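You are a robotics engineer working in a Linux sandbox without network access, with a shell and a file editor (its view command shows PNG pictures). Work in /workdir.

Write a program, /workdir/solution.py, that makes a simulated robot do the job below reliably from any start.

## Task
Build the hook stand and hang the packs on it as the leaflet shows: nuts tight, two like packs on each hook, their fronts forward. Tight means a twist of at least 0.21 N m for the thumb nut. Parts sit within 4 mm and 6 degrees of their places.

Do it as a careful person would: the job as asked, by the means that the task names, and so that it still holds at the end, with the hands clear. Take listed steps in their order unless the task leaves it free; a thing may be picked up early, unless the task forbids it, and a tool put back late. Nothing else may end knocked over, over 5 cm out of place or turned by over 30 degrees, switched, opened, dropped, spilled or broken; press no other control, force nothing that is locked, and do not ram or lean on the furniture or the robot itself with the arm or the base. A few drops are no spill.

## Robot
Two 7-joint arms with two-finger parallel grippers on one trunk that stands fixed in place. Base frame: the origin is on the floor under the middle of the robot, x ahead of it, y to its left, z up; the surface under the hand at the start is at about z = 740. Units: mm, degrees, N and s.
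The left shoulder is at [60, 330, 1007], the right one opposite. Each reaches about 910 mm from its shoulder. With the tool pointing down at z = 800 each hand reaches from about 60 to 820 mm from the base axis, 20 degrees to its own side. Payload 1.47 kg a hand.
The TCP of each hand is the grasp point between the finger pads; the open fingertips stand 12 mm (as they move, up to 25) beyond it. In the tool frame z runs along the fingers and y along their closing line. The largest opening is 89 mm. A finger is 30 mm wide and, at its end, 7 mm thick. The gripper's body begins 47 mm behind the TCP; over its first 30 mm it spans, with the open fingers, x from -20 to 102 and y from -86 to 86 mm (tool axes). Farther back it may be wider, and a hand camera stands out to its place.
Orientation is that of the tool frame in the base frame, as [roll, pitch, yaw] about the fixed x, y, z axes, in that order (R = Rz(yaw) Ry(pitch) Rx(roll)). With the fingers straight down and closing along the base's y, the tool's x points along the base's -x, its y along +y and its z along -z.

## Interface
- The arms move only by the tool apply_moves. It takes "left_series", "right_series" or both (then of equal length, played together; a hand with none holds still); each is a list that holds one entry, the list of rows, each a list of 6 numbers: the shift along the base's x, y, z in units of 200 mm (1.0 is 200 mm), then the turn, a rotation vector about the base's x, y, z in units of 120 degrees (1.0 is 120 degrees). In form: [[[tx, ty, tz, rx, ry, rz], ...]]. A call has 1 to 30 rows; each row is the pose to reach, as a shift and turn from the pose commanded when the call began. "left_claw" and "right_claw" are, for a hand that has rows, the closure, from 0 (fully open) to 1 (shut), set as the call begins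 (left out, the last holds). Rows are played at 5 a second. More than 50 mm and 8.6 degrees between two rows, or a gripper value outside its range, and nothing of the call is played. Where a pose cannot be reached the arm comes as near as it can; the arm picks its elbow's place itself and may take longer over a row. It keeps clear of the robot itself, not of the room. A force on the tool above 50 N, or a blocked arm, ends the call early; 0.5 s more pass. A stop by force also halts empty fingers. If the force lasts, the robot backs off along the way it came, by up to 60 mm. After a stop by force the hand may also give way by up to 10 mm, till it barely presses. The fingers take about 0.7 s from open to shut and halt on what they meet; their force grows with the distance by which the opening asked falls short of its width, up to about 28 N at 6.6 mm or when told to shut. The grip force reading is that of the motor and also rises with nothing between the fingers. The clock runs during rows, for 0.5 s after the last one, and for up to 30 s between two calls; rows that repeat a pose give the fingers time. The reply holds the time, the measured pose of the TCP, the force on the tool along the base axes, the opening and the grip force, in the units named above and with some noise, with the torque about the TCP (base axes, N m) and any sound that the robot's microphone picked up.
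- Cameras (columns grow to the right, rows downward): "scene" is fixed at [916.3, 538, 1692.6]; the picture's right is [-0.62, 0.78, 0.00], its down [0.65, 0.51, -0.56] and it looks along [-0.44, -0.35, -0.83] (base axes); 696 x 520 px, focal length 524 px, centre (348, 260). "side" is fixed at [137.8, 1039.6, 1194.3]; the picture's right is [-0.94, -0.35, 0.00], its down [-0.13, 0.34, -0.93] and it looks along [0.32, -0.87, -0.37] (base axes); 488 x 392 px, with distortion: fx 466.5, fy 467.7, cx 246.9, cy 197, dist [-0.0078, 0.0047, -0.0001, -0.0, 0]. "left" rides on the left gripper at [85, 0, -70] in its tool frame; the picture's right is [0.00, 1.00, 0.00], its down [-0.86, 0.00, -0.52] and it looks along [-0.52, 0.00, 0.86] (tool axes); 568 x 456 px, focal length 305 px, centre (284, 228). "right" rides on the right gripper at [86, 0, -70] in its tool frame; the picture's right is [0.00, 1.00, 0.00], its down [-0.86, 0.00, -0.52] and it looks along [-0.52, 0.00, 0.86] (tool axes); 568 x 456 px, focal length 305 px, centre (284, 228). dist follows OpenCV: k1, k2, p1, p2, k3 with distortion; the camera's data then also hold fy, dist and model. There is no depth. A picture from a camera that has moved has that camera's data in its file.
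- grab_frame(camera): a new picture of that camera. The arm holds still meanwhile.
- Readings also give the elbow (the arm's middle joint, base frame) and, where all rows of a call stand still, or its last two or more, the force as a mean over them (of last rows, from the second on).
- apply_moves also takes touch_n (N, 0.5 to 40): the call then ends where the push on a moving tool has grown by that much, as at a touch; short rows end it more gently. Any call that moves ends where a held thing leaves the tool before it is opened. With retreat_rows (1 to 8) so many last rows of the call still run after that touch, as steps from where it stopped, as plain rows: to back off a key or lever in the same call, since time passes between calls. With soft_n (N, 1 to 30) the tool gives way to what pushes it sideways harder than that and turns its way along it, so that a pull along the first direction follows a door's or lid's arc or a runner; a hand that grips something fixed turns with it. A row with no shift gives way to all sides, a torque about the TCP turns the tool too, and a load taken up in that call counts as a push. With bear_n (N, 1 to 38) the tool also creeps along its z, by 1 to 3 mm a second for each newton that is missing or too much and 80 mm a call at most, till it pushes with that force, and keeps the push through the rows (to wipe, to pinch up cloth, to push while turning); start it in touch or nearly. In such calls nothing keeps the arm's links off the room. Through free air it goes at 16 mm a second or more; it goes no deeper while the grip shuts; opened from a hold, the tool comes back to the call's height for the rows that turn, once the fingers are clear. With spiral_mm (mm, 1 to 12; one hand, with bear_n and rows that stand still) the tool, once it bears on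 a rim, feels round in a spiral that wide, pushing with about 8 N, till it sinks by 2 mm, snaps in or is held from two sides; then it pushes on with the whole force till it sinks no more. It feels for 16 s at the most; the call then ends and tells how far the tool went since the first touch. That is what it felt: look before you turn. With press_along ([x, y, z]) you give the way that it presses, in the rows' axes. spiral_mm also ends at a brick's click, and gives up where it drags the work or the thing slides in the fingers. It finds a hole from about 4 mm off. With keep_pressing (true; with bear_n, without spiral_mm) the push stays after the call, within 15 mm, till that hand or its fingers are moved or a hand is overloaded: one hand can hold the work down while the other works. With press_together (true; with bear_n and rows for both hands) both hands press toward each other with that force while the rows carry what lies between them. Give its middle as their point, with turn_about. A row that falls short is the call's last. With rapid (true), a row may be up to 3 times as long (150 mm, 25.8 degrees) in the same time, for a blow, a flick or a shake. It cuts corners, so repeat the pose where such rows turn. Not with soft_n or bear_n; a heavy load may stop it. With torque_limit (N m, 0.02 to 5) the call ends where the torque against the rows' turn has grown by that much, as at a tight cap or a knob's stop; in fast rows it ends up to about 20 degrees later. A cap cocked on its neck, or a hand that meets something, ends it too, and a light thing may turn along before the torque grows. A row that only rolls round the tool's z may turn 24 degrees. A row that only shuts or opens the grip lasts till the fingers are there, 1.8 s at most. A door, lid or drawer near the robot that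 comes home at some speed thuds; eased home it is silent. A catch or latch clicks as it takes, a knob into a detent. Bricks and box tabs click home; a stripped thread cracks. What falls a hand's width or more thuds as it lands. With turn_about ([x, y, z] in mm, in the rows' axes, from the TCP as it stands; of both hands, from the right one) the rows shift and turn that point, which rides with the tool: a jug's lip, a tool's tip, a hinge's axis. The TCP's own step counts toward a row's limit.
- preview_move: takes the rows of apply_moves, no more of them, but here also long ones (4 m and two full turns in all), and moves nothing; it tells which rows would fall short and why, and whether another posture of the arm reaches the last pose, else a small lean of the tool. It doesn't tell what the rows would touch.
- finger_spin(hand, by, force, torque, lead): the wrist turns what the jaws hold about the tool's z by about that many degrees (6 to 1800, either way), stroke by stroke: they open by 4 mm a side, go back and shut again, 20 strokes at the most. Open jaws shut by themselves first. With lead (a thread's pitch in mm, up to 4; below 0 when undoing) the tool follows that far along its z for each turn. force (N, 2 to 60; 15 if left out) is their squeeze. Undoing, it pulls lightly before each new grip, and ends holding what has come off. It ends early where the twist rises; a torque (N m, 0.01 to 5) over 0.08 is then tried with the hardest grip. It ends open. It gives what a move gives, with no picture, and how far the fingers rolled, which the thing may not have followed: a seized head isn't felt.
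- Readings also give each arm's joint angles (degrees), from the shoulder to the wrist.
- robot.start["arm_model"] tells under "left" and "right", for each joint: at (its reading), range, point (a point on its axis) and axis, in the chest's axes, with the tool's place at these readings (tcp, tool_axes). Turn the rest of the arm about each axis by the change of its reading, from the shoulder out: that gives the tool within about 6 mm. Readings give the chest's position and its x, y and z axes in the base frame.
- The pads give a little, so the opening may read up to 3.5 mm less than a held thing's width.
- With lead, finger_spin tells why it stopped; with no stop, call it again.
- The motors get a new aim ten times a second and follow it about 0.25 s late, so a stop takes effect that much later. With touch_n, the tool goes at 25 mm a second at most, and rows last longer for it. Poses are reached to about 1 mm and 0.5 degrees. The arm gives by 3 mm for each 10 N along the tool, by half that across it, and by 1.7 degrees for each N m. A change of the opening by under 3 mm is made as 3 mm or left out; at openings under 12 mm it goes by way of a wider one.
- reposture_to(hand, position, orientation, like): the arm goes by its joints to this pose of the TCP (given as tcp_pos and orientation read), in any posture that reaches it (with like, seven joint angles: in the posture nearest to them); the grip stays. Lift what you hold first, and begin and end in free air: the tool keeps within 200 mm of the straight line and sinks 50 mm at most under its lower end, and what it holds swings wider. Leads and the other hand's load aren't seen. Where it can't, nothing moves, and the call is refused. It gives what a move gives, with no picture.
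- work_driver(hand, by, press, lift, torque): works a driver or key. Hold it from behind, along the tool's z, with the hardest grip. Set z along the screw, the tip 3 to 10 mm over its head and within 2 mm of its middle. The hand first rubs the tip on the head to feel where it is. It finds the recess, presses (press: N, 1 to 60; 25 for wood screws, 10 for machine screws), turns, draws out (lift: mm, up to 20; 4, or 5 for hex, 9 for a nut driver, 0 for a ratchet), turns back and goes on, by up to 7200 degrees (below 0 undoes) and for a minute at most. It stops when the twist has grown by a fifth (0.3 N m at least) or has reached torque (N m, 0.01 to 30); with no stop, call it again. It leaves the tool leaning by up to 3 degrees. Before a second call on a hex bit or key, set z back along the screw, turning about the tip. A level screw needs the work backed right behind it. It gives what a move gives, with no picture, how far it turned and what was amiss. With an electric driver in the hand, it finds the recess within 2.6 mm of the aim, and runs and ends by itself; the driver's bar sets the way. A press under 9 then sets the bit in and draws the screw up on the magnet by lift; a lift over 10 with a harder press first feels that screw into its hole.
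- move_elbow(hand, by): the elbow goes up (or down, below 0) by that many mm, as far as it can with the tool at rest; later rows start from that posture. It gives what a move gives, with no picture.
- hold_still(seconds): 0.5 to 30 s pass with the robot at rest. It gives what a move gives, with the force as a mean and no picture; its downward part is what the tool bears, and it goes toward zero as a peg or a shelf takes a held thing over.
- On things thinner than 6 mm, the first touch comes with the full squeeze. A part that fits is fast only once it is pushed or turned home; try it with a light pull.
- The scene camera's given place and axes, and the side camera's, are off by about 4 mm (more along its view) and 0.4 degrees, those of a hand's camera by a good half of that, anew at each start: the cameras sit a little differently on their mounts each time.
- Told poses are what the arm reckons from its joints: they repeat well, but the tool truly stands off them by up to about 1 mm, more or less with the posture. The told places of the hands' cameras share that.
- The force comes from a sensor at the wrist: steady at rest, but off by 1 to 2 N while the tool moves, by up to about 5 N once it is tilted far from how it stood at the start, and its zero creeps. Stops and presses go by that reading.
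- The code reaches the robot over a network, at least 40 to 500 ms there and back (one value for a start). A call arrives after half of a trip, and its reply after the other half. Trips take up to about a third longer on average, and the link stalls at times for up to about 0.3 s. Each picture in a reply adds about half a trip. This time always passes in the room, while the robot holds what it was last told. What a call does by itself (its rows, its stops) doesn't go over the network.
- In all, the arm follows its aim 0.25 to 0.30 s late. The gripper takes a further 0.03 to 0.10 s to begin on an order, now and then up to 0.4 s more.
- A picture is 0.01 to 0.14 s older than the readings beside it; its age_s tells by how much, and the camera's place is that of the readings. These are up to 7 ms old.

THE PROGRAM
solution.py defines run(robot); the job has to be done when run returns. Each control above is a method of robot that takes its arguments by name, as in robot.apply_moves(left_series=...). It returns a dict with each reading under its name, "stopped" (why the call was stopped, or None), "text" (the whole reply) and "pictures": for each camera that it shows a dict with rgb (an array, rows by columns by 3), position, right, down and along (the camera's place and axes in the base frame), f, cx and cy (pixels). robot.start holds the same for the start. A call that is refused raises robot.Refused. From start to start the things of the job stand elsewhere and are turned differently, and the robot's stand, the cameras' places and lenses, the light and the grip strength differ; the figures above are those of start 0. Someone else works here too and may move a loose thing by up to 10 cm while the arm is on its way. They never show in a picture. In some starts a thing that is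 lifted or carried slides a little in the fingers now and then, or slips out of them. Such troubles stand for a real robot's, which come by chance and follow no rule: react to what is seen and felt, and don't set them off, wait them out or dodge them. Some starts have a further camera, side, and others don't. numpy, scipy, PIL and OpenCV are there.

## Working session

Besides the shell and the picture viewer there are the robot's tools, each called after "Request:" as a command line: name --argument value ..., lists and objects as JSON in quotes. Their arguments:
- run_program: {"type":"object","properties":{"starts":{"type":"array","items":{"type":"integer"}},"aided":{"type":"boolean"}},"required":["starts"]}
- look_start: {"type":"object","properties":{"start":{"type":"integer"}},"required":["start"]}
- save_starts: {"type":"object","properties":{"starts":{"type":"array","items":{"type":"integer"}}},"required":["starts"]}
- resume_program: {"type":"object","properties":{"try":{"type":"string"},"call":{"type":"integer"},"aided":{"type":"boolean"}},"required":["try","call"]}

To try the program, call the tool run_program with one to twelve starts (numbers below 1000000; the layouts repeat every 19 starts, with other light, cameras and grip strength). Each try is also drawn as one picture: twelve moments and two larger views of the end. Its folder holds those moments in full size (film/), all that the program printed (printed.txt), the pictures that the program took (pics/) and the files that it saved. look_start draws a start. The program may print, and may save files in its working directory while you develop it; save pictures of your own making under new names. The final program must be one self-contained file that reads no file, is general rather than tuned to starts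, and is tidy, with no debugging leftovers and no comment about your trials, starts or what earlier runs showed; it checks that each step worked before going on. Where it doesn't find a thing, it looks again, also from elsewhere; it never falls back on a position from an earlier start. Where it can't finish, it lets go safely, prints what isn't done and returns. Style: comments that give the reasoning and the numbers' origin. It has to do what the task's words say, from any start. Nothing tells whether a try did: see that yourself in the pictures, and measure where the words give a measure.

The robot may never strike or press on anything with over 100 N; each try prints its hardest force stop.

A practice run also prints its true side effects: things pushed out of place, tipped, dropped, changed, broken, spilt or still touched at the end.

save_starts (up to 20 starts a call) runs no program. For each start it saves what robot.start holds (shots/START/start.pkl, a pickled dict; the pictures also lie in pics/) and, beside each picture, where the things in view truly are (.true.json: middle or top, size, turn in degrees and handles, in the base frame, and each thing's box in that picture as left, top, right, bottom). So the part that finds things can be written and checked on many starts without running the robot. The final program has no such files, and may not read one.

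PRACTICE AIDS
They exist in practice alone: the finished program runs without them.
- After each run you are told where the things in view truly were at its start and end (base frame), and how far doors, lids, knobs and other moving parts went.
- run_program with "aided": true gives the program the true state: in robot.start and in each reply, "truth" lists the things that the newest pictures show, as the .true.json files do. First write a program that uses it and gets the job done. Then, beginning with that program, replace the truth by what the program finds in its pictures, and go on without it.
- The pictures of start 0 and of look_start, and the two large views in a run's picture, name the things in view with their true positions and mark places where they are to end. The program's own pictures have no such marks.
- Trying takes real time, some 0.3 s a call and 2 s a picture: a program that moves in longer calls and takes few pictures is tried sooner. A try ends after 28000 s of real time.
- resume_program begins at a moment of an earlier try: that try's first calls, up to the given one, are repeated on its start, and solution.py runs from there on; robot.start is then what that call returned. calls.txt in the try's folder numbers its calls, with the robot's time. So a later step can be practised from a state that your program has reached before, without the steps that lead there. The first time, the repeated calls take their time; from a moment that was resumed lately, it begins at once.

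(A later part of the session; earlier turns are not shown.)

```bash
cd /workdir && cat src/h_build.py
```

```text
# ---------------------------------------------------------------- the job

TIGHT = 0.3                      # N m; the task asks for 0.21, and the wrist's reading is not exact
SQUEEZE = 8.0                    # asking for 6.6 mm less than a thing's width gives the full grip
PATIENCE = 12                    # setbacks at one slot before giving up


class Builder(Scout):
    def __init__(self, robot):
        super().__init__(robot)
        self.failures = []

    # ---- choosing

    def planner(self, thing, mates=()):
        """Changing arms takes time, and so does measuring again what the other arm has seen."""
        costs = {arm: 5.0 * (arm is not self.active) + 3.0 * (thing.seen_by is not arm)
                 + 2.0 * any(m.thing.seen_by is not arm for m in mates) for arm in self.arms}
        return Planner(self.world, thing, costs, self.failures)

    def parts_for(self, slot):
        return [slot.thing] if slot.thing else [t for t in self.all(slot.kind.name) if t.colour == slot.colour and not t.slot]

    def choose(self, slot):
        """The next leg toward filling a slot."""
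        things = self.parts_for(slot)
        # What lies on the base goes first, while it can still be reached.
        first = [t for t in things if gap(t.shape, t.T, BASE, self.base.T, 5) < 5]
        for group in (first, [t for t in things if t not in first]):
            planners = [self.planner(t, slot.mates) for t in sorted(group, key=lambda t: t.seen_by is None)]
            leg = cheapest(p.leg(p.thing.T, slot) for p in planners) or next(filter(None, (p.first_leg(slot) for p in planners)), None)
            if leg:
                return leg
        for thing in things:
            leg = self.make_room(thing, slot) or (not thing.slot and self.planner(thing).drag())
            if leg:
                return leg
            thing.seen_by = None
        slot.misfits += 2 * bool(slot.thing)
        raise Trouble(f'no grip brings a part to the place of the {slot.name}')

    def make_room(self, thing, slot):
        """A leg that takes away a loose thing which is in the way, of the slot or of the part."""
        def free(*without):
            planner = self.planner(thing)
            planner.world = World(self.world.known(*without), self.world.table)
            return planner.possible(place)

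        place = thing.T if self.planner(thing).possible(slot) else slot
        points = [slot.poses()[-1][:3, 3], thing.middle]
        near = {t: t.shape.distance(carry(inv(t.T), points[place is not slot])) for t in self.world.known(thing) if t.kind.loose and not t.slot}
        near = sorted((t for t in near if near[t] < 150), key=near.get)
        if near and free(*near):
            # One that is enough by itself comes first.
            for blocker in itertools.chain(filter(free, near), near):
                leg = self.planner(blocker).aside(points)
                if leg:
                    return leg
        return None

    # ---- handling

    def pick(self, leg):
        arm, thing, width = leg.arm, leg.thing, leg.grip.width
        self.go(arm, backed(thing.T @ leg.before @ leg.grip.G, leg.hover), leg.wide)
        # Things may have been moved while the arm was on its way.
        view = arm.look()
        if not (self.remeasure(thing, [view]) and self.watch([view], thing)):
            thing.seen_by = None
            raise Trouble(f'the {thing} or a neighbour has moved')
        thing.T, thing.seen_by = thing.T @ leg.before, None
        tool = thing.T @ leg.grip.G
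        arm.move(backed(tool, 40), tool, pace=5, touch_n=5)
        if apart(arm.T, tool)[0] < 2.5:
            arm.grip(width - SQUEEZE)
        if not -4.5 < arm.opening - width < 2.5:
            self.back_off(leg)
            raise Trouble(f'the fingers did not get hold of the {thing}')
        arm.load = Load(thing, inv(thing.T) @ arm.T, width)
        if thing.slot:
            thing.slot.misfits += 1
            thing.slot.thing = thing.slot = None

    def back_off(self, leg):
        arm, arm.load = leg.arm, None
        arm.grip(leg.wide)
        arm.move(backed(arm.aim, leg.hover), pace=10)
        self.claim(leg.thing)

    def lift(self, leg):
        """Takes the load from where it lies, gently; if it is held fast, it is left there."""
        arm, crossing = leg.arm, self.world.caught(leg.thing)
        if crossing:
            self.free_wire(arm, leg.thing.T, crossing)
        start = arm.aim
        if not arm.move(*[shifted(start, d) for d in leg.away], pace=8, touch_n=8):
            arm.move(start, pace=5, touch_n=8)
            self.back_off(leg)
            raise Trouble(f'the {leg.thing} does not come free')

    @staticmethod
    def free_wire(arm, T, crossing):
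        """A wire that lies through the rail binds when it is lifted slowly, so it is drawn out in one short stroke.

        Where the saddle is right against the rail, the wire is first tipped, and the stroke leads away from the rail.
        """
        if crossing[1] < -30:
            arm.play([shifted(arm.aim, 60 * EZ - 10 * T[:3, 1])] * 3, rapid=True)
        else:
            arm.move(shifted(arm.aim, 5 * EZ), shifted(turned(arm.aim, turn(T[:3, 0], 7), carry(T, crossing)), 5 * EZ), pace=4)
            arm.play([shifted(arm.aim, 35 * EZ + 22 * T[:3, 1])] * 3)

    def check_grip(self, arm, view):
        """Measures how the load lies in the fingers, and tells whether it is seen there.

        Its weight may have slid it between the pads, or swung it round them.
        """
        load, closing = arm.load, view.tool[:3, 1]
        shape, taken, pads = close_shape(load.thing), view.tool @ inv(load.G), carry(view.tool, (0, 0, 15))
        # One picture hardly tells a shift along the line of sight, so the load is only free to go downward.
        across = unit(np.cross(closing, 0.01 * view.tool[:3, 2] - EZ))
        axes = np.c_[across, closing, np.cross(across, closing)]
        best = fit(shape, taken, [view], IN_FINGERS, axes=axes)
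        seeds = [shifted(turned(taken, turn(closing, a), pads), down * axes[:, 2])
                 for down, a in itertools.product((0, 2.5, 5, 8, 11, 14), (0, -5, 5, -10, 10, -16, 16))]
        other = max((fit(shape, S, [view], IN_FINGERS, reaches=COARSE[3:], axes=axes) for S in seeds), key=lambda f: f[1])
        T, share = other if other[1] > best[1] + 0.1 else best
        # Smaller changes than these are within the error of this measurement.
        if share > SEEN and (norm(carry(inv(T), pads) - carry(inv(taken), pads)) > 1.4 or apart(T, taken)[1] > 2.8):
            load.G, load.thing.T = inv(T) @ view.tool, T
        return share > SEEN

    def insert(self, leg, way, attempt):
        """Feels along the way in. Tells whether the part is to be let go there; if not, the hand is back at the start."""
        arm, threading = leg.arm, leg.goal.mates and leg.thing.shape is PACK
        # A pack must not push the light stand about. Other parts are aimed 3 mm deep, which presses them home with 5 N.
        ahead = way if threading else way[:-1] + [shifted(way[-1], -3 * EZ)]
        arm.move(*ahead, pace=3.0, touch_n=2.5 + attempt if threading else 7)
        stop, short = arm.T, way[-1][:3, 3] - arm.T[:3, 3]
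        if (norm(short) if threading else -short[2]) < leg.goal.slack:
            return True
        passed = sum(apart(T, way[-1])[0] > norm(short) for T in way)
        arm.move(between(stop, way[max(passed, 1) - 1], 0.3), pace=2)
        if arm.move(*way[max(passed, 1) - 1::-1], pace=4, touch_n=5):
            return False
        # What does not come back has taken hold; pulling at it would drag the stand.
        arm.move(stop, pace=3, touch_n=5)
        return True

    def place(self, leg):
        arm, goal, thing = leg.arm, leg.goal, leg.thing

        def way():
            return [P @ leg.after @ arm.load.G for P in goal.poses()]

        for attempt in range(6):
            if apart(arm.aim, way()[0])[0] > 8 or apart(arm.aim, way()[0])[1] > 4:
                self.go(arm, way()[0])
            view = arm.look()
            if not self.check_grip(arm, view) and goal.mates:
                raise Trouble(f'the {thing} is not seen in the fingers as it was taken')
            if self.world.hand_room(leg.grip.width, line(way(), 15), [thing]) < 0.3 or arm.joints.solve(way()[-1], 2) is None:
                raise Trouble(f'the {thing} has slid too far in the fingers')
            if not all([self.remeasure(m.thing, [view]) for m in goal.mates]):
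                self.check_stand(arm, goal)
            elif apart(arm.aim, way()[0])[0] < 8:
                # If the aim was not good enough, the next tries go a little round it.
                side = 0.6 * attempt * turn(EZ, 137 * attempt) @ EX if attempt > 1 else 0 * EX
                if self.insert(leg, [shifted(T, side) for T in way()], attempt):
                    return
        raise Trouble(f'the {thing} does not go in')

    def check_stand(self, arm, slot):
        """The stand may have shifted."""
        for thing in dict.fromkeys([self.base] + [m.thing for m in slot.mates]):
            self.examine(arm, thing)

    def let_go(self, leg):
        arm, thing = leg.arm, leg.thing
        # The bent arm would spring forward as the fingers open, so the push is eased first.
        if apart(arm.aim, arm.T)[0] > 1.5:
            arm.move(between(arm.T, arm.aim, 0.25))
        for hook in leg.goal.mates if thing.shape is PACK else ():
            hook.thing.T = sagged(hook.thing.T)
        arm.load, thing.T = None, leg.goal.poses()[-1]
        if leg.goal.mates:
            thing.slot, thing.placed, leg.goal.thing = leg.goal, False, thing
        if thing.shape is NUT and leg.goal.mates:
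            self.tighten(arm, leg.goal)
        else:
            arm.grip(leg.release)
        arm.move(backed(arm.aim, 15), pace=5)
        arm.move(backed(arm.aim, HOVER - 15), pace=20)

    def tighten(self, arm, slot):
        """Runs the nut down its M6 stud (1 mm a turn); one call gets about two and a half of the six turns done."""
        seat = slot.poses()[-1][2, 3]
        for _ in range(6):
            arm.call('finger_spin', by=1800, lead=1.0, torque=TIGHT)
            slot.fast = 'torque asked for' in arm.stopped
            if slot.fast:
                return
            # The fingers ride up on the nut. At this height their tips are on its rim and clear of the bar's ribs.
            arm.move(shifted(arm.aim, (seat + 34 - arm.aim[2, 3]) * EZ), pace=2, touch_n=5)

    def transfer(self, leg):
        arm, thing, start = leg.arm, leg.thing, leg.thing.T
        nudge = thing.slot is leg.goal and thing.shape in (PACK, NUT) and apart(start, leg.goal.poses()[-1])[1] < 60
        self.failures += [(arm, P @ S @ leg.grip.G) for P, S in ((start, leg.before), (leg.goal.poses()[-1], leg.after))]
        self.pick(leg)
        if nudge and thing.shape is NUT:
            # A nut that may be on the thread is never pulled; it is only set on it and turned further.
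            arm.move(shifted(arm.aim, leg.goal.poses()[-1][:3, 3] - thing.T[:3, 3]), pace=2.5, touch_n=6)
        elif nudge:
            # A pack that is on its hook already is only lifted off the wire and moved along it.
            way = [shifted(arm.aim, (HOLE_R - WIRE_R) * EZ)] + [P @ arm.load.G for P in leg.goal.poses()[-2:]]
            arm.move(*way, pace=2.5, touch_n=6)
        else:
            self.lift(leg)
            self.place(leg)
        del self.failures[-2:]
        self.let_go(leg)
        self.examine(arm, thing)

    def drag(self, leg):
        """Presses on the thing with about 5 N, and slides it along; the pads hold better than the table does."""
        arm, thing, tool = leg.arm, leg.thing, leg.thing.T @ leg.grip.G
        over, thing.seen_by = shifted(tool, 12 * EZ), None
        self.failures.append((arm, tool))
        self.go(arm, backed(over, leg.hover), 0)
        if arm.move(over, pace=5, touch_n=5) and not arm.move(shifted(tool, -8 * EZ), pace=1, touch_n=3):
            # A nut tips on its narrow foot if it is pressed hard or drawn fast.
            press, pace = (0.8, 2) if thing.shape is NUT else (1.6, 4)
            start = shifted(arm.T, -press * EZ)
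            arm.move(start)
            arm.move(shifted(start, leg.away[0]), pace=pace, touch_n=10)
            thing.T = shifted(thing.T, (arm.T - start)[:3, 3] * (1, 1, 0))
        over = shifted(arm.aim, 10 * EZ)
        arm.move(over, backed(over, HOVER), pace=5, touch_n=8)
        self.examine(arm, thing)

    def lay_down(self, arm):
        """Puts the load on a free spot; where there is none, it is lowered till it touches."""
        thing = arm.load.thing
        leg = self.planner(thing).lay_down(arm)
        if leg:
            self.go(arm, leg.goal.poses()[0] @ leg.after @ arm.load.G)
        arm.move(shifted(arm.aim, (TABLE - 20 - lowest(thing.shape, thing.T)) * EZ), pace=3, touch_n=4)
        arm.load, thing.seen_by = None, None
        arm.grip(arm.opening + 14)
        arm.move(backed(arm.aim, HOVER), pace=10)

    # ---- the whole

    def prepare(self):
        self.wake()
        for offset in (0, 30, 60):
            views = self.survey(offset)
            if not self.base:
                self.find_base(views)
            if self.base:
                self.take_stock(views, 300 if offset else 0)
                if self.all('easel') and (offset or not any(self.missing(*item) for item in STOCK)):
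                    break
        else:
            raise Trouble('the base or the leaflet is not to be found')
        for arm in sorted(self.arms, key=lambda a: a is not self.active):
            self.persist(lambda: arm.camera.tuned or self.tune(arm, views))
        for thing in self.world.known(self.base):
            self.refit(thing, views)
        self.slots = leaflet_steps(self.base)

    def advance(self, slot):
        """One step toward filling a slot: a measurement, or a move of one thing."""
        things = self.parts_for(slot)
        if not things:
            self.take_stock(self.survey(15 * (slot.troubles % 5)), 300)
            raise Trouble(f'there was no part for the {slot.name}')
        # What seems to lie oddly, or has given trouble, gets a close look before any plan is made.
        for thing in things:
            if thing.seen_by is None and (slot.troubles or thing.slot or tilt_of(thing.T) > 20):
                arm = self.viewer(thing)
                return self.examine(arm, thing) if arm else self.lose(thing)
        leg = self.choose(slot)
        for thing in [m.thing for m in leg.goal.mates] + [leg.thing]:
            if thing.seen_by is not leg.arm:
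                then = backed(thing.T @ leg.before @ leg.grip.G, leg.hover) if thing is leg.thing else None
                return self.examine(leg.arm, thing, then)
        return self.transfer(leg) if leg.grip.width else self.drag(leg)

    def tidy_up(self):
        """After a setback: empties the hand, and finds what is lost."""
        for arm in self.arms:
            if arm.load:
                self.lay_down(arm)
        while self.lost:
            self.search(self.lost[0])

    def attempt(self, step):
        """Runs a step. Tells whether it went without trouble."""
        try:
            self.tidy_up()
            step()
            return True
        except Dropped as trouble:
            print(f'Setback: {trouble}.')
            self.lose(trouble.thing)
        except Trouble as trouble:
            print(f'Setback: {trouble}.')
        return False

    def persist(self, step):
        if not any(self.attempt(step) for _ in range(4)):
            raise Trouble('a step fails again and again')

    def review(self):
        """Looks at the whole stand once more; a later part may have disturbed an earlier one."""
        arm = self.active
        views = self.look_at(arm, self.all('bar')[0], (260, 320), 4)
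        # A part that is gone frees the one under it, so the last come first.
        for thing in [slot.thing for slot in self.slots[::-1] if slot.thing]:
            T, share = fit(close_shape(thing), thing.T, views, SEATED, self.world.bodies(thing), COARSE[2:])
            off, twist = thing.kind.differ(T, thing.T)
            if share < SEEN or off > 3 or twist > 4.5:
                self.examine(arm, thing)

    def open_slots(self):
        return [s for s in self.slots if not (s.thing and s.thing.placed)]

    def build(self):
        for _ in range(3):
            while self.open_slots():
                slot = self.open_slots()[0]
                slot.steps += 1
                slot.troubles += not self.attempt(lambda: self.advance(slot))
                if slot.troubles > PATIENCE or slot.steps > 6 * PATIENCE:
                    raise Trouble(f'the {slot.name} cannot be put in place')
            if self.attempt(self.review) and not self.open_slots():
                return


def run(robot):
    builder = Builder(robot)
    try:
        builder.prepare()
        builder.build()
    except Trouble as trouble:
        print(f'Stopped: {trouble}.')
    builder.lost = []
    for _ in range(3):
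        if builder.attempt(builder.park):
            break
    undone = [s.name for s in builder.slots if s in builder.open_slots() or not s.within()] if builder.slots else ['everything']
    print('Not done: ' + ', '.join(undone) + '.' if undone else 'The stand is built and all packs hang on it.')
```

```bash
cd /workdir && sed -n 1,330p src/f_plan.py
```

```text
# ---------------------------------------------------------------- room to move

ROOMY = 15.0                     # clearance on the way; things are known to about 3 mm, and the arm cuts corners a little
SNUG = 1.8                       # least clearance at a grip: 1 mm for the arm and 0.8 for the measurement
SWAY = 2.5                       # a hanging pack may be brushed aside by this much
OVER_ALL = TABLE + 110           # above a standing pack, wherever someone may have put it
OVER_FLAT = TABLE + 45           # above whatever lies flat
FOREARM = 65.0                   # radius of the wrist and the forearm
STEEPEST = 72                    # degrees; if the hand leans more than this, its body meets the table
HOVER = 55.0                     # the hand comes and goes along its fingers for this far


class World:
    """The things on the table, as far as they are known."""

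    def __init__(self, things=(), table=None):
        self.things, self.table = list(things), table

    def known(self, *without):
        return [t for t in self.things if t not in without]

    def bodies(self, *without):
        return [(t.shape, t.T) for t in self.known(*without)]

    def gap(self, shape, poses, without=(), enough=ROOMY):
        """The least distance of a shape, at any of these poses, from the things."""
        for T, thing in itertools.product(poses, self.known(*without)):
            if enough > -3:
                sway = SWAY if thing.slot and thing.shape is PACK else 0
                enough = gap(shape, T, thing.shape, thing.T, enough - sway) + sway
        return enough

    def margin(self, V):
        """The distance of points from the table's top, and from the wall at its far edge."""
        return min(V[:, 2].min() - TABLE, self.table.V[:, 0].max() - V[:, 0].max() if self.table else np.inf)

    def hand_room(self, opening, poses, without=(), enough=ROOMY):
        hand = hand_shape(opening)[0]
        return self.gap(hand, poses, without, min(enough, *(self.margin(carry(T, hand.V)) for T in poses)))

    def caught(self, thing):
        """For a hook whose wire passes through the board's rail: the point where it does, in the hook's frame."""
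        wire = np.linspace(WIRE[0], WIRE[1], 30)
        for board in (t for t in self.things if t.shape is BOARD and thing.shape is HOOK):
            inside = BOARD.solids[1].distance(carry(inv(board.T) @ thing.T, wire)) < -1
            if inside.sum() > 3:
                return tuple(wire[inside].mean(0))
        return None

    def arm_room(self, arm, q):
        points = arm.joints.forward(q)[1]
        P = np.linspace(points[4], points[3], 5)
        return min([P[:, 2].min() - TABLE] + [t.shape.distance(carry(inv(t.T), P)).min() for t in self.things]) - FOREARM

    def clearance(self, arm, T, opening):
        """The room round the hand and its load with the tool at T, and how far they are over the height to travel at."""
        bodies, held = [(hand_shape(opening)[0], T)], []
        if arm.load:
            held.append(arm.load.thing)
            bodies.append((arm.load.thing.shape, T @ inv(arm.load.G)))
        V, floor = np.vstack([carry(S, shape.V) for shape, S in bodies]), OVER_ALL
        if held and len(self.things) == sum(STOCK.values()):
            # A load stays low wherever no tall thing can have been put: one may be moved by 100 mm, and is 60 wide.
            tall = [t.middle[:2] for t in self.known(*held) if t.kind.loose and not t.slot and carry(t.T, t.shape.V)[:, 2].max() > OVER_FLAT - 10]
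            floor = np.where((norm(V[:, None, :2] - np.reshape(tall, (-1, 2))) < 140).any(1), OVER_ALL, OVER_FLAT)
        return min(self.margin(V), *(self.gap(shape, [S], held) for shape, S in bodies)), (V[:, 2] - floor).min()

    def lookout(self, arm, thing, distances, earlier, then=None):
        """A pose from which the camera sees the thing well, and from another side than in the earlier views."""
        k, point = arm.joints, thing.middle
        P = carry(thing.T, thing.shape.hull[::len(thing.shape.hull) // 24])
        held = [arm.load.thing] if arm.load else []
        others = [(t.shape, t.T) for t in self.known(thing, *held) if t.shape not in (BASE, BOARD)]
        here, next_stop = k.polar(arm.aim, arm.q), None if then is None else k.polar(then)
        options = []
        for spin, (back, oblique) in itertools.product(range(0, 360, 20), ((0, 0), (15, 1.0), (-20, 0.7))):
            R = turn(EZ, spin) @ turn(EY, back) @ DOWN
            along = R @ MOUNT[:3, 2]
            # Costs are in seconds of travel. Two views tell the depth well when they are 40 degrees apart.
            alike = sum(0.4 * max(40 - angle(along, point - v.origin), 0) for v in earlier)
            for i, distance in enumerate(distances):
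                T = pose(point - distance * along - R @ MOUNT[:3, 3], R)
                u = k.polar(T)
                travel = k.rows_between(here, u) + (0 if then is None else 0.6 * k.rows_between(u, next_stop))
                options.append((0.2 * travel + oblique + alike + 2.5 * i, T))
        best = np.inf, None
        for cost, T in sorted(options, key=lambda o: o[0]):
            if cost >= best[0]:
                break
            q = k.solve(T, 14)
            if q is None or self.arm_room(arm, q) < 5:
                continue
            room, height = self.clearance(arm, T, arm.opening if held else OPEN)
            if room >= ROOMY and height > -5:
                origin = carry(T, MOUNT[:3, 3])
                hidden = np.any([shape.entry(S, origin, P - origin) < 0.97 for shape, S in others], 0)
                best = min(best, (cost + 12 * np.mean(hidden), T), key=lambda o: o[0])
        return best[1]

    def spots(self, thing, near, shun=()):
        """Free places on the table, well spread, those on the way between the near points first."""
        P = np.array(list(itertools.product(GRID_X[::10], GRID_Y[::10], [TABLE + 5])))
        P = P[self.table.distance(P) < -60]
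        free = np.min([t.shape.distance(carry(inv(t.T), P)) for t in self.known(thing)], 0)
        cost = sum(norm(P - p) for p in near) + 6 * np.maximum(130 - free, 0) + np.maximum(P[:, 0] - 600, 0)
        cost[np.any([free < 45] + [norm(P - p) < 170 for p in shun], 0)] = np.inf
        for _ in range(14):
            p = P[cost.argmin()]
            if np.isfinite(cost.min()):
                yield p[:2]
            cost[norm(P - p) < 100] = np.inf


class Router:
    """Finds a way from where an arm is to a goal. A way is a list of polar poses (see Kinematics.polar)."""

    def __init__(self, world, arm, goal, opening):
        self.world, self.arm, self.joints, self.goal, self.opening = world, arm, arm.joints, goal, opening
        self.a, self.b = arm.joints.polar(arm.aim, arm.q), arm.joints.polar(goal, arm.joints.solve(goal, -1))
        self.ends = [(T[:2, 3], *world.clearance(arm, T, opening)) for T in (arm.aim, goal)]

    def free(self, u):
        T = self.joints.unpolar(u)
        room, height = self.world.clearance(self.arm, T, self.opening)
        # Near the two ends, little more room can be asked for than there is at them.
        near = [(norm(T[:2, 3] - xy), *rest) for xy, *rest in self.ends]
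        if (room < min(ROOMY, *(min(r, 7) + 0.3 * d for d, r, h in near)) - 1.5
                or height < min(0, *(h + 1.5 * max(d - 30, 0) for d, r, h in near)) - 3):
            return False
        q = self.joints.solve(T, -1)
        return q is not None and self.world.arm_room(self.arm, q) > -5

    def stations(self, way, per_row=2):
        """Even steps along a way, less its first pose."""
        return [w for u, v in zip(way, way[1:]) for w in np.linspace(u, v, per_row * int(np.ceil(self.joints.rows_between(u, v))) + 1)[1:]]

    def passable(self, way):
        stations = self.stations(way)
        return all(self.free(u) for first in (2, 0, 1, 3) for u in stations[first::4])

    def low_way(self, aside):
        """The lowest way over a track that bends aside by so much. It climbs as late, and sinks as early, as it can."""
        a, b = (self.joints.unpolar(u)[:3, 3] for u in (self.a, self.b))
        via = np.r_[self.joints.polar(pose((a + b) / 2 + aside * unit(np.cross(EZ, b - a))))[:2], (self.a + self.b)[2:] / 2]
        track = [self.a, via, self.b] if aside else [self.a, self.b]
        way = np.array([self.a] + self.stations([u * (1, 1, 0, 1, 1, 1) for u in track])[:-1] + [self.b])
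        i, j = 0, len(way) - 1
        while j - i > 1:
            z = min(way[i, 2], way[j, 2])
            i, j, n = (i + 1, j, i + 1) if way[i, 2] == z else (i, j - 1, j - 1)
            way[n, 2] = z
            while not self.free(way[n]):
                way[n, 2] += 15
                if way[n, 2] > 1150:
                    return None
        way[:, 2] = ndimage.maximum_filter1d(way[:, 2], 3)
        return [self.a, *way, self.b]

    def risk(self, way):
        """What slips out bounces about as far as it has fallen, and must not get over the table's edge."""
        load = self.arm.load
        poses = [self.joints.unpolar(u) @ inv(load.G) for u in self.stations(way, 1)]
        falls = np.array([lowest(load.thing.shape, T) - TABLE + 15 for T in poses])
        return (np.exp(np.minimum(self.world.table.distance(np.array(poses)[:, :3, 3]) / falls, 1)) + falls / 600).sum()

    def grow(self, tree, target):
        """Extends the nearest of these ways toward the target, as far as it is free."""
        way = min(tree, key=lambda way: self.joints.rows_between(way[-1], target))
        tree.append(way + list(itertools.takewhile(self.free, self.stations([way[-1], target])))[-1:])
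        return tree[-1]

    def explore(self):
        """Ways grown from both ends toward random poses till they meet, with the needless corners left out."""
        random, trees = np.random.default_rng(0), [[[self.a]], [[self.b]]]
        for i in range(300):
            target = self.a + (self.b - self.a) * random.random(3)[[0, 0, 0, 1, 2, 2]] + random.normal(0, (110, 14, 0, 25, 10, 10))
            target[2:4] = random.uniform(min(self.a[2], self.b[2]), 1150), np.clip(target[3], -160, 160)
            if i % 5 > 2:
                target = trees[i % 2][random.integers(len(trees[i % 2]))][-1] + random.normal((-20, 0, 40, 0, 0, 0), (40, 4, 25, 10, 8, 8))
            one = self.grow(trees[i % 2], target)
            other = self.grow(trees[1 - i % 2], one[-1])
            if np.allclose(one[-1], other[-1]):
                way, short = (one + other[-2::-1])[::-1 if i % 2 else 1], [self.a]
                while len(way) > 1:
                    way = way[next((n for n in range(len(way) - 1, 1, -1) if self.passable([way[0], way[n]])), 1):]
                    short.append(way[0])
                yield short
                trees = [[[self.a]], [[self.b]]]

    def ways(self):
        if self.arm.load:
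            yield from sorted(filter(None, map(self.low_way, (0, -80, 80, -170, 170))), key=self.risk)
        for z in np.arange(min(self.a[2], self.b[2]), 1160, 30):
            yield [self.a, *(np.r_[u[:2], max(u[2], z), u[3:]] for u in (self.a, self.b)), self.b]
        yield from self.explore()

    def rows(self):
        """The poses to play, or None. The arm tells whether it gets through them from the posture that it is in."""
        for way in itertools.islice(filter(self.passable, self.ways()), 4):
            poses = [self.arm.aim] + [self.joints.unpolar(u) for u in self.stations(way, 1)[:-1]] + [self.goal]
            steps = np.diff(np.array(poses)[:, :3, 3], axis=0)
            # A repeated row at each corner keeps the lagging arm from cutting it.
            corners = [False] + [norm(unit(s) - unit(t)) * norm(s) > 15 for s, t in zip(steps, steps[1:])] + [False]
            if self.arm.gets_through(poses[1:]):
                return line([T for T, corner in zip(poses, corners) for _ in range(1 + corner)], 49, 8.4)
        return None


# ---------------------------------------------------------------- where parts go

class Slot:
    """A part's place on its mates.

    way: the poses in the mate's frame that the part passes on its way in;
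    slack: how far short of the last one it may come to rest; steepest: how far the tool may lean there.
    """

    def __init__(self, name, kind, colour, mates, way, slack=2.5, steepest=60):
        self.name, self.kind, self.colour, self.mates = name, KINDS[kind], colour, mates
        self.way, self.slack, self.steepest = way, slack, steepest
        self.thing, self.steps, self.troubles, self.misfits = None, 0, 0, 0
        self.fast, self.later = kind != 'nut', []
        for mate in mates:
            mate.later.append(self)

    @property
    def pinned(self):
        """Whether later parts hold this one in."""
        return any(slot.thing for slot in self.later)

    def error(self):
        """How far the part is off its place: mm at its middle, and degrees."""
        T, want = self.thing.T, self.poses()[-1]
        return self.kind.differ(T, want)[0], min(apart(T @ S, want)[1] for S in self.kind.alike)

    def within(self, share=1.0):
        """Whether the part is in this share of the task's 4 mm and 6 degrees."""
        return bool(np.all(np.less(self.error(), (4 * share, 6 * share))))

    def poses(self):
        frame = self.mates[0].thing.T
        if len(self.mates) == 2:
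            # The bar goes on the two studs, wherever the posts' play has left them.
            a, b = (carry(m.thing.T, POST_TOP * EZ) for m in self.mates)
            frame = flat_pose(*((a + b) / 2 - POST_TOP * EZ), heading(b - a))
        # Parts stay upright on a mate that leans: a pack about its hole, the others about their foot.
        pivot = PACK_HOLE * EZ * (self.kind.shape is PACK)
        return [flat_pose(*carry(frame @ P, pivot), yaw_of(frame)) @ pose(R=P[:3, :3]) @ pose(-pivot) for P in self.way]


class Spot:
    """A place on the table to put something down, for another grip or out of the way.

    spare: how far over the table it is let go, where a leaning finger's corner would touch first.
    """

    mates, slack, steepest = [], 5.0, STEEPEST

    def __init__(self, T, spare=0.0):
        self.T, self.spare = T, spare

    def poses(self):
        return [shifted(self.T, 30 * EZ), shifted(self.T, self.spare * EZ)]


def way_down(x, y, *heights):
    return [pose((x, y, z)) for z in heights]


def pack_way(row, lean):
    """The middle of the hole follows the wire, and sinks till the hole's rim lies on it. The pack comes leaning back.

    It hangs with its foot 1.2 degrees back; that and the hook's sag put its middle 1.5 mm behind the hole's aim.
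    """
    on_wire = np.array([0, row - 1.5, np.interp(row - 1.5, WIRE[::-1, 1], WIRE[::-1, 2])])
    holes = [WIRE[2] + (0, -23, 1), WIRE[2] + (0, -4, 1), WIRE[2], WIRE[1], on_wire, on_wire - (HOLE_R - WIRE_R) * EZ]
    leans = -lean * np.array([1, 0.7, 0.6, 0.4, 0, 0]) + (0, 0, 0, 0, 1.2, 1.2)
    return [pose(p, turn(EX, a)) @ pose(-PACK_HOLE * EZ) for p, a in zip(holes, leans)]


def sagged(T):
    """The pose of a hook that bears a pack: it has tipped over the bar's front edge."""
    return turned(T, turn(T[:3, 0], SAG - np.degrees(np.arcsin(T[2, 1]))), carry(T, (0, -7.9, SADDLE_ROOF)))


def leaflet_steps(base):
    """The slots in the leaflet's order: base, posts, bar, nuts, hooks, back row, front row."""
    ground = Slot('base', 'base', 'green', [], [])
    ground.thing, base.slot, base.placed = base, ground, True
    posts = [Slot(f'{side} post', 'post', 'grey', [ground], way_down(x, SOCKET_Y, SOCKET_TOP + 14, PLATE), slack=10)
             for side, x in (('left', -SOCKET_X), ('right', SOCKET_X))]
    # A bar that was lying on its side is brought with the hand level.
    bar = Slot('crossbar', 'bar', 'green', posts, way_down(0, 0, POST_TOP + 14, POST_SHOULDER), slack=5, steepest=90)
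    # The thread takes the nut 5 to 7 mm over the bar; beside the stud it would stop at 11.5.
    nuts = [Slot(post.name.replace('post', 'nut'), 'nut', 'dark', [post], way_down(0, 0, POST_TOP + 14, POST_SHOULDER + BAR_TOP),
                 slack=9.3, steepest=4) for post in posts]
    hooks = [Slot(f'hook {i + 1}', 'hook', 'dark', [bar], way_down(x, 0, BAR_TOP + 17, BAR_TOP - SADDLE_ROOF))
             for i, x in enumerate(HOOK_X)]
    # Where the wires point away from the robot, the arm only reaches round their tips with the hand leaning toward it.
    lean = 16 * max(-base.T[0, 1], 0)
    packs = [Slot(f'{name} {colour} pack', 'pack', colour, [hook], pack_way(row, lean), slack=3.0)
             for name, row in zip(('back', 'front'), ROWS) for colour, hook in zip(COLOURS, hooks)]
    bar.later += nuts
    for back, front in zip(packs, packs[len(hooks):]):
        back.later.append(front)
    return posts + [bar] + nuts + hooks + packs


# ---------------------------------------------------------------- grips

class Grip:
    """A way to hold a thing: G is the tool's pose in its frame."""

    def __init__(self, G, width, cost=0.0):
        self.G, self.width, self.cost = G, width, cost


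class Grips:
    """All ways to hold one kind of thing, and the ways (best first) to lay it on the table between two grips.

    A family of grips is (points between the pads, the closing line, the width, {(offset, reach): cost}, a further cost).
    The fingers come from any side of the closing line; their ends reach so far past the point, and stand off it sideways.
    Only sure grips put a part in its place; makeshift ones get it out of a corner or turn it over.
    """

    def __init__(self, kind, stations, sure, makeshift):
        self.kind, self.stations, self.all, self.sure = kind, stations, [], 0
        for families, step in ((sure, 7.5), (makeshift, 15.0)):
```

```bash
cd /workdir && sed -n 330,630p src/f_plan.py
```

```text
        for families, step in ((sure, 7.5), (makeshift, 15.0)):
            self.sure = len(self.all)
            for (points, axis, width, holds, extra), a, side in itertools.product(families, np.arange(0, 360, step), (1, -1)):
                y, z = side * axis, turn(axis, a) @ (EY if axis is EZ else -EZ)
                R = np.c_[np.cross(y, z), y, z]
                self.all += [Grip(pose(point + R @ (offset, 0, reach - fingertip(width)), R), width, cost + extra)
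                             for point, ((offset, reach), cost) in itertools.product(points, holds.items())]
        self.along = np.array([g.G[:3, 2] for g in self.all])
        self.corners = np.array([carry(g.G, hand_shape(g.width + 7)[0].V) for g in self.all], np.float32)
        self.costs = np.array([g.cost for g in self.all])
        self.answers = {}

    def leaning(self, T, steepest):
        """For each twin of the pose and each grip, the cost of the hand's lean; inf if it is too steep or in the table."""
        costs = []
        for S in (T @ S for S in self.kind.alike):
            tilt = np.degrees(np.arccos(np.clip(-self.along @ S[2, :3], -1, 1)))
            free = tilt < steepest + 1
            free[free] = (self.corners[free] @ S[2, :3]).min(1) + S[2, 3] > TABLE + SNUG
            costs.append(np.where(free, 0.12 * tilt + 0.001 * tilt ** 2, np.inf))
        return np.array(costs)

    def fits(self, grip):
        """Whether the fingers get there without meeting the rest of the thing."""
        if grip not in self.answers:
            self.answers[grip] = all(gap(hand_shape(grip.width + spare)[0], backed(grip.G, back), self.kind.shape, np.eye(4), 2) > 1.3
                                     for spare, back in ((4, 0), (16, 0), (10, 15), (10, 35)))
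        return self.answers[grip]


def grid(xs, ys, zs):
    return np.array(list(itertools.product(xs, ys, zs)), float)


def central(costs):
    return {(0, reach): cost for reach, cost in costs.items()}


# The pads' ends and corners reach where a leaning hand cannot go deeper. They always cover 4 mm round the point.
BY_THE_TIPS = {(0, 9): 0, (0, 4): 1.5, (10, 9): 1, (-10, 9): 1, (10, 4): 2.5, (-10, 4): 2.5}
# A bar on its ribs falls on its side once it is tipped by over 30 degrees.
TIPPING_OVER = turn(EX, 135)
# Hanging packs are 14 mm apart, so only the fingers' thin last 13 mm may go between them, and hardly open there.
GRIPS = {g.kind: g for g in (
    Grips(KINDS['post'], [lying(EX)],
          [([(0, 0, 110)], EX, 16, central({12: 0}), 0), (grid([0], (-4, 4), (118, 88)), EX, 16, BY_THE_TIPS, 3)],
          [(grid([0], (-4, 4), (8, 35, 62)), EX, 16, BY_THE_TIPS, 6)]),
    Grips(KINDS['bar'], [lying(EZ), lying(EY), TIPPING_OVER, lying(-EZ)],
          [([(0, 0, 10)], EY, 16, central({6.5: 0, 2: 2}), 0), (grid([18.5], (-3, 3), [12.1]), EZ, 24.2, BY_THE_TIPS, 3)],
          [(grid((0, 66), [0], (4, 16)), EY, 16, BY_THE_TIPS, 6), (grid([84.5], (-4, 4), [12.1]), EZ, 24.2, BY_THE_TIPS, 8)]),
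    Grips(KINDS['nut'], [lying(EZ), lying(EX), lying(-EZ)],
          [([(0, 0, 11.5)], EY, 27, central({7: 0, 3: 2.5}), 0)],
          [(grid([0], [0], (8.5, 14.5)), EY, 27, BY_THE_TIPS, 3), ([(0, 0, 9)], EZ, NUT_TOP, BY_THE_TIPS, 8)]),
    Grips(KINDS['hook'], [lying(up) for up in (EZ, EX, -EX, -EY, -EZ)],
          [([(0, 0, 21)], EY, 22.8, central({8.5: 0, 2: 2, -4: 4}), 0), (grid([0], (0, 5.5), [25]), EX, 19.8, central({12: 0, 5: 1, 0: 3}), 3)],
          [(grid((-6, 6), [0], (5, 16, 27.5)), EY, 22.8, BY_THE_TIPS, 5), (grid([0], (-7, 7), [27]), EX, 19.8, BY_THE_TIPS, 5),
           (grid([0], (-10, 10), (5, 15)), EX, 19.8, BY_THE_TIPS, 8)]
          + [([(0, -30, 6.9), (0, -56, 7.8)], axis, 2 * WIRE_R, BY_THE_TIPS, 10) for axis in (EX, EZ)]),
    Grips(KINDS['pack'], [lying(up) for up in (EZ, EY, -EY, EX, -EX)],
          [([(0, -5, 64.5)], EX, 51.8, central({10: 0, 5: 0.5, 3: 3}), 0), ([(0, -9, 64.5)], EX, 51.8, central({5: 1}), 0),
           ([(0, 0, 50)], EX, 51.8, central({5: 3, -4: 5}), 0), ([(0, 0, 45)], EY, 21.8, central({10: 3, 0: 5}), 0)],
          [(grid([0], (-6, 6), (8, 36, 64)), EX, 51.8, BY_THE_TIPS, 6), (grid((-20, 20), [0], (8, 36, 64)), EY, 21.8, BY_THE_TIPS, 6)]))}


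class Leg:
    """One arm takes a thing with one grip and brings it to a goal."""

    def __init__(self, arm, thing, grip, goal, take, give):
        self.arm, self.thing, self.grip, self.goal = arm, thing, grip, goal
        take_cost, self.before, self.wide, self.hover, self.away = take
        give_cost, self.after, self.release = give
        self.cost = grip.cost + take_cost + give_cost + (0 if goal.mates else 0.5 * goal.spare)


def cheapest(legs):
    return min(filter(None, legs), key=lambda leg: leg.cost, default=None)


class Planner:
    """Ways to move one thing. Costs are roughly seconds, with more for leaning, tight or awkward grips."""

    def __init__(self, world, thing, arm_costs, failures):
        self.world, self.thing, self.kind, self.arm_costs, self.failures = world, thing, thing.kind, arm_costs, failures
        self.grips, self.answers = GRIPS[thing.kind], {}

    def once(self, key, work):
        if key not in self.answers:
            self.answers[key] = work()
        return self.answers[key]

    def leaning(self, place):
        """Grips.leaning at a pose or a goal. Slots, and a hook that is caught in the rail, need a sure grip."""
        T, steepest, sure = (place, STEEPEST, False) if isinstance(place, np.ndarray) else (place.poses()[-1], place.steepest, place.mates)
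        if place is self.thing.T and self.world.caught(self.thing):
            steepest, sure = 15, True
        costs = self.once((T[2].round(3).tobytes(), steepest), lambda: self.grips.leaning(T, steepest))
        return np.where(np.arange(costs.shape[1]) < self.grips.sure, costs, np.inf) if sure else costs

    def room(self, opening, poses):
        return self.world.hand_room(opening, poses, [self.thing], 6.0)

    def postures(self, arm, grip, poses, leaning, spares):
        """(cost, twin) for each of the part's like turns in which the hand has room, and the arm reaches all these poses."""
        found = []
        for i in np.flatnonzero(np.isfinite(leaning)):
            cost, tools = leaning[i], [T @ self.kind.alike[i] @ grip.G for T in poses]
            if len(found) < 4 and all(self.once((tools[-1].tobytes(), spare), lambda: self.room(grip.width + spare, tools[-1:])) >= SNUG
                                      for spare in spares):
                for tool in tools:
                    q = arm.joints.solve(tool)
                    if q is None or self.world.arm_room(arm, q) < 0:
                        break
                    cost += (0.12 * max(abs(q[6]) - 135, 0) + 0.004 * abs(q[6]) + 0.15 * max(60 - q[3], 0)) / len(poses)
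                    cost += 5 * sum(a is arm and np.all(np.less(apart(F, tool), (60, 20))) for a, F in self.failures)
                else:
                    found.append((cost, self.kind.alike[i]))
        return sorted(found, key=lambda f: f[0])

    def take(self, arm, grip, T, leaning):
        """(cost, twin, opening, hover distance, the hand's first steps with the thing) for taking it at T, or None."""
        slot = self.thing.slot if T is self.thing.T else None
        for cost, S in self.postures(arm, grip, [T], leaning, (7, 0))[:4]:
            tool = T @ S @ grip.G
            # A part leaves its slot the way it came. A thing under the hooks is drawn out low.
            exits = ([(HOVER, [P[:3, 3] - T[:3, 3] for P in slot.poses()[-2::-1]])] if slot else [(HOVER, [42 * EZ])]
                     + [(130, [8 * EZ, 8 * EZ - far * unit(tool[:3, 2] * (1, 1, 0))]) for far in (60, 130) if tool[2, 2] > -0.95])
            spares = [(6, 0)] if slot and self.kind.shape is PACK else [(16, 0), (10, 1.5), (7, 3)]
            for (hover, away), (spare, tight) in itertools.product(exits, spares):
                out = line([tool] + [shifted(tool, d) for d in away], 15)
                if not (slot or self.once((T.tobytes(), np.round(away).tobytes()), lambda: self.comes_out(T, away))):
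                    continue
                room = min(self.room(grip.width + spare, line([backed(tool, hover + 15), tool], 15)), self.room(grip.width, out))
                if room >= SNUG and all(arm.joints.solve(P, 6) is not None for P in (backed(tool, hover), out[-1])) and self.grips.fits(grip):
                    return cost + tight + 0.8 * (6 - room) + 0.02 * norm(away[-1][:2]), S, grip.width + spare, hover, away
        return None

    def comes_out(self, T, away):
        """Whether the thing is free after these steps, with nothing over it, and meets nothing on the level part of them."""
        steps = [shifted(T, d) for d in away]
        above = [shifted(steps[-1], z * EZ) for z in range(0, 101, 20)]
        return (self.world.gap(self.kind.shape, above, [self.thing], 6) > 2
                and self.world.gap(self.kind.shape, line(steps, 10), [self.thing], 6) > -1)

    def give(self, arm, grip, goal, leaning):
        """(cost, twin, opening) for bringing the thing to the goal and letting go, or None."""
        poses = goal.poses()
        built = [t for t in self.world.things if t.slot and goal.mates] + [self.thing]
        if self.once(goal, lambda: self.world.gap(self.kind.shape, poses, built, 25)) < (2 if goal.mates else 25):
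            return None
        for cost, S in self.postures(arm, grip, [poses[0], poses[-1]], leaning, (0,))[:4]:
            tools = [P @ S @ grip.G for P in poses]
            room = self.room(grip.width, line(tools[::-1], 15) + tools[-1:])
            if room < SNUG or arm.joints.solve(backed(tools[-1], HOVER), 6) is None or not self.grips.fits(grip):
                continue
            for spare, tight in [(4.5, 0.5)] if goal.mates and self.kind.shape is PACK else [(12, 0), (6.5, 0.5)]:
                out = self.room(grip.width + spare, line([backed(tools[-1], HOVER + 15), tools[-1]], 15))
                if min(room, out) >= (SNUG if tight else min(room, 5)):
                    return cost + tight + 0.8 * (6 - min(room, out)), S, grip.width + spare
        return None

    def ask(self, arm, i, place, leaning):
        """take at a pose or give at a goal, worked out once only."""
        question, key = (self.take, place.tobytes()) if isinstance(place, np.ndarray) else (self.give, place)
        return self.once((arm, i, key), lambda: question(arm, self.grips.all[i], place, leaning[:, i]))

    def possible(self, place):
        """Whether any grip takes the thing at this pose, or gives it at this goal."""
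        leaning = self.leaning(place)
        costs = leaning.min(0) + self.grips.costs
        return any(self.ask(arm, i, place, leaning) for i in np.argsort(costs)[:np.isfinite(costs).sum()] for arm in self.arm_costs)

    def leg(self, T, goal):
        """The cheapest leg from the pose T to the goal, or None."""
        here, there, end = self.leaning(T), self.leaning(goal), goal.poses()[-1]
        least = self.grips.costs + here.min(0) + there.min(0)
        arms = [arm for arm in self.arm_costs if self.nearby(arm, T) and self.nearby(arm, end)]
        options = [(least[i] + self.arm_costs[arm], i, arm) for i in np.flatnonzero(np.isfinite(least)) for arm in arms]
        # What will be asked again comes first: the present pose, or else the slot. Any one spot is not worth a long search.
        questions = [(T, here), (goal, there)][::-1 if T is not self.thing.T and goal.mates else 1]
        best, patience = None, np.inf if T is self.thing.T and goal.mates else 40
        for cost, i, arm in sorted(options, key=lambda o: o[0]):
            if patience <= 0 or (best and cost > best.cost - 1):
                break
            if self.ask(arm, i, *questions[0]):
                patience -= 1
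                if self.ask(arm, i, *questions[1]):
                    leg = Leg(arm, self.thing, self.grips.all[i], goal, self.ask(arm, i, T, here), self.ask(arm, i, goal, there))
                    leg.cost += self.arm_costs[arm]
                    best = cheapest([best, leg])
        return best

    @staticmethod
    def nearby(arm, T):
        return norm((T[:3, 3] - arm.joints.shoulder)[:2]) < 960 and arm.side * T[1, 3] > -330

    def spots(self, xy, R):
        """The thing lying at xy in this way, at all headings that differ."""
        for yaw in range(0, 360 // len(self.kind.alike) if abs(R[2, 2]) > 0.99 else 360, 30):
            T = self.kind.resting(turn(EZ, yaw) @ R, xy, TABLE)
            if self.world.table.distance(carry(T, self.kind.shape.V)).max() < -25:
                yield Spot(T)

    def legs_to(self, T, xy, R):
        turning = angle(T[2, :3], R[2]) > 45
        return filter(None, (self.leg(T, Spot(spot.T, spare)) for spot in self.spots(xy, R) for spare in (0, 6)[:1 + turning]))

    def detour(self, slot):
        """A leg to a spot from which the slot can be reached; or else to one from which a better way of lying can."""
        thing, stations = self.thing, self.grips.stations
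        for rank, R in enumerate(stations):
            found = []
            near = [thing.middle, (480, 0, TABLE) if rank else slot.poses()[0][:3, 3]]
            for n, xy in enumerate(itertools.islice(self.world.spots(thing, near), 4 if rank else 12)):
                for first in sorted(self.legs_to(thing.T, xy, R), key=lambda leg: leg.cost)[:3 if rank else 12]:
                    onward = (leg for better in stations[:rank] for leg in self.legs_to(first.goal.T, xy, better))
                    second = first if R is TIPPING_OVER else self.leg(first.goal.T, slot) or next(onward, None)
                    found += [(first.cost + second.cost + n, first)] if second else []
                if found and (n or rank):
                    break
            if found:
                return min(found, key=lambda f: f[0])[1]
        return None

    def first_leg(self, slot):
        """The next leg toward the slot, or None."""
        return (self.leg(self.thing.T, slot) or self.detour(slot)) if self.possible(slot) and self.possible(self.thing.T) else None

    def aside(self, shun):
        """A leg to a free spot away from these points, where the thing lies as well as it can."""
        places = list(itertools.islice(self.world.spots(self.thing, [self.thing.middle], shun), 6))
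        legs = (cheapest(self.legs_to(self.thing.T, xy, R)) for R in self.grips.stations for xy in places)
        return next(filter(None, legs), None)

    def flat_tops(self):
        """Points on the thing's top with 8 mm of level surface round them."""
        span, origin = np.arange(-self.kind.radius, self.kind.radius + 8, 4) - 4, self.thing.middle + 2000 * EZ
        rays = grid(span, span, [-2000])
        P = origin + np.minimum(self.kind.shape.entry(self.thing.T, origin, rays), 2)[:, None] * rays
        z = P[:, 2].reshape(len(span), -1)
        return P[((ndimage.maximum_filter(z, 3) - ndimage.minimum_filter(z, 3) < 3) & (z > TABLE + 10)).ravel()]

    def strokes(self):
        """(cost, shift) for the straight slides that leave more room round the thing for a hand, best first."""
        thing, world = self.thing, self.world

        def cramped(d):
            P = thing.middle + d + np.outer((25, 70, 130), EZ)
            room = np.min([t.shape.distance(carry(inv(t.T), P)) for t in world.known(thing) if t.shape not in (BASE, BOARD)], 0)
            far = min(norm((P[0] - arm.joints.shoulder)[:2]) for arm in self.arm_costs) - 650
            return np.maximum(80 - room, 0).mean() + max(far, 0) + max(world.table.distance(P[0]) + 60, 0)

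        raised = shifted(thing.T, 2 * EZ)
        least = min(world.gap(thing.shape, [raised], [thing]), 1) - 0.7
        shifts = [far * turn(EZ, a)[:, 0] for a in range(0, 360, 15) for far in (30, 60, 110)]
        return sorted(((0.5 * cramped(d) + 0.02 * norm(d), d) for d in shifts if cramped(d) < cramped(0 * EZ) - 5
                       and world.gap(thing.shape, line([raised, shifted(raised, d)], 8), [thing]) > least), key=lambda s: s[0])

    def drag(self):
        """A leg in which the shut fingertips press on the thing and draw it into the open; they need less room than a grip."""
        thing, tops, strokes, best = self.thing, self.flat_tops(), self.strokes(), None
        if not (len(tops) and strokes):
            return None
        corners = grid((-15, 15), (-7, 7), [fingertip(0)])
        for tilt, bearing, roll, bold in itertools.product((0, 15, 30, 45, 60, 70), range(0, 360, 20), range(0, 360, 45), (0, 0.5, 2)):
            R = turn(EZ, bearing) @ turn(EY, tilt) @ tool_axes(roll)
            # The hand comes from this bearing. It presses on the middle if it can, and else on the near edge.
            toward = tops - thing.middle
            point = tops[np.argmin(norm(toward[:, :2]) - bold * toward @ turn(EZ, bearing)[:, 0] * 2)]
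            heights = corners @ R[2]
            tool = pose(point - R @ corners[heights < heights.min() + 1].mean(0), R)
            over, cost = shifted(tool, 12 * EZ), 0.12 * tilt + 0.1 * norm((point - thing.middle)[:2])
            coming = line([backed(over, 130), over], 15)
            if (best and cost + strokes[0][0] > best.cost - 1) or self.room(0, [tool]) < 3 or self.world.hand_room(0, coming[::-1], (), 4) < 3:
                continue
            for arm, (more, d) in itertools.product(self.arm_costs, strokes[:20]):
                total, ends = cost + more + self.arm_costs[arm], [coming[0], tool, shifted(tool, d), shifted(coming[4], d)]
                total += 5 * sum(a is arm and np.all(np.less(apart(F, tool), (60, 20))) for a, F in self.failures)
                if (best is None or total < best.cost) and all(self.reaches(arm, T) for T in ends) and self.room(0, line(ends[1:], 12)) >= 3:
                    best = Leg(arm, thing, Grip(inv(thing.T) @ tool, 0), Spot(shifted(thing.T, d)), (total, np.eye(4), 0, 115, [d]), (0, np.eye(4), 0))
        return best

    def reaches(self, arm, T):
        q = self.once((arm, T.tobytes()), lambda: arm.joints.solve(T, 6))
        return q is not None and self.world.arm_room(arm, q) > 0

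    def lay_down(self, arm):
        """A leg to a free spot for the thing as the arm now holds it."""
        grip = Grip(arm.load.G, arm.load.width)
        self.grips.answers[grip] = True
        for xy in self.world.spots(self.thing, [self.thing.middle]):
            legs = []
            for rank, R in enumerate(self.grips.stations):
                for spot in self.spots(xy, R):
                    tilts = np.array([angle((spot.T @ S @ grip.G)[:3, 2], -EZ) for S in self.kind.alike])
                    give = self.give(arm, grip, spot, np.where(tilts < STEEPEST, 0.12 * tilts + 6 * rank, np.inf))
                    legs += [Leg(arm, self.thing, grip, spot, (0,) * 5, give)] if give else []
            if legs:
                return cheapest(legs)
        return None
```

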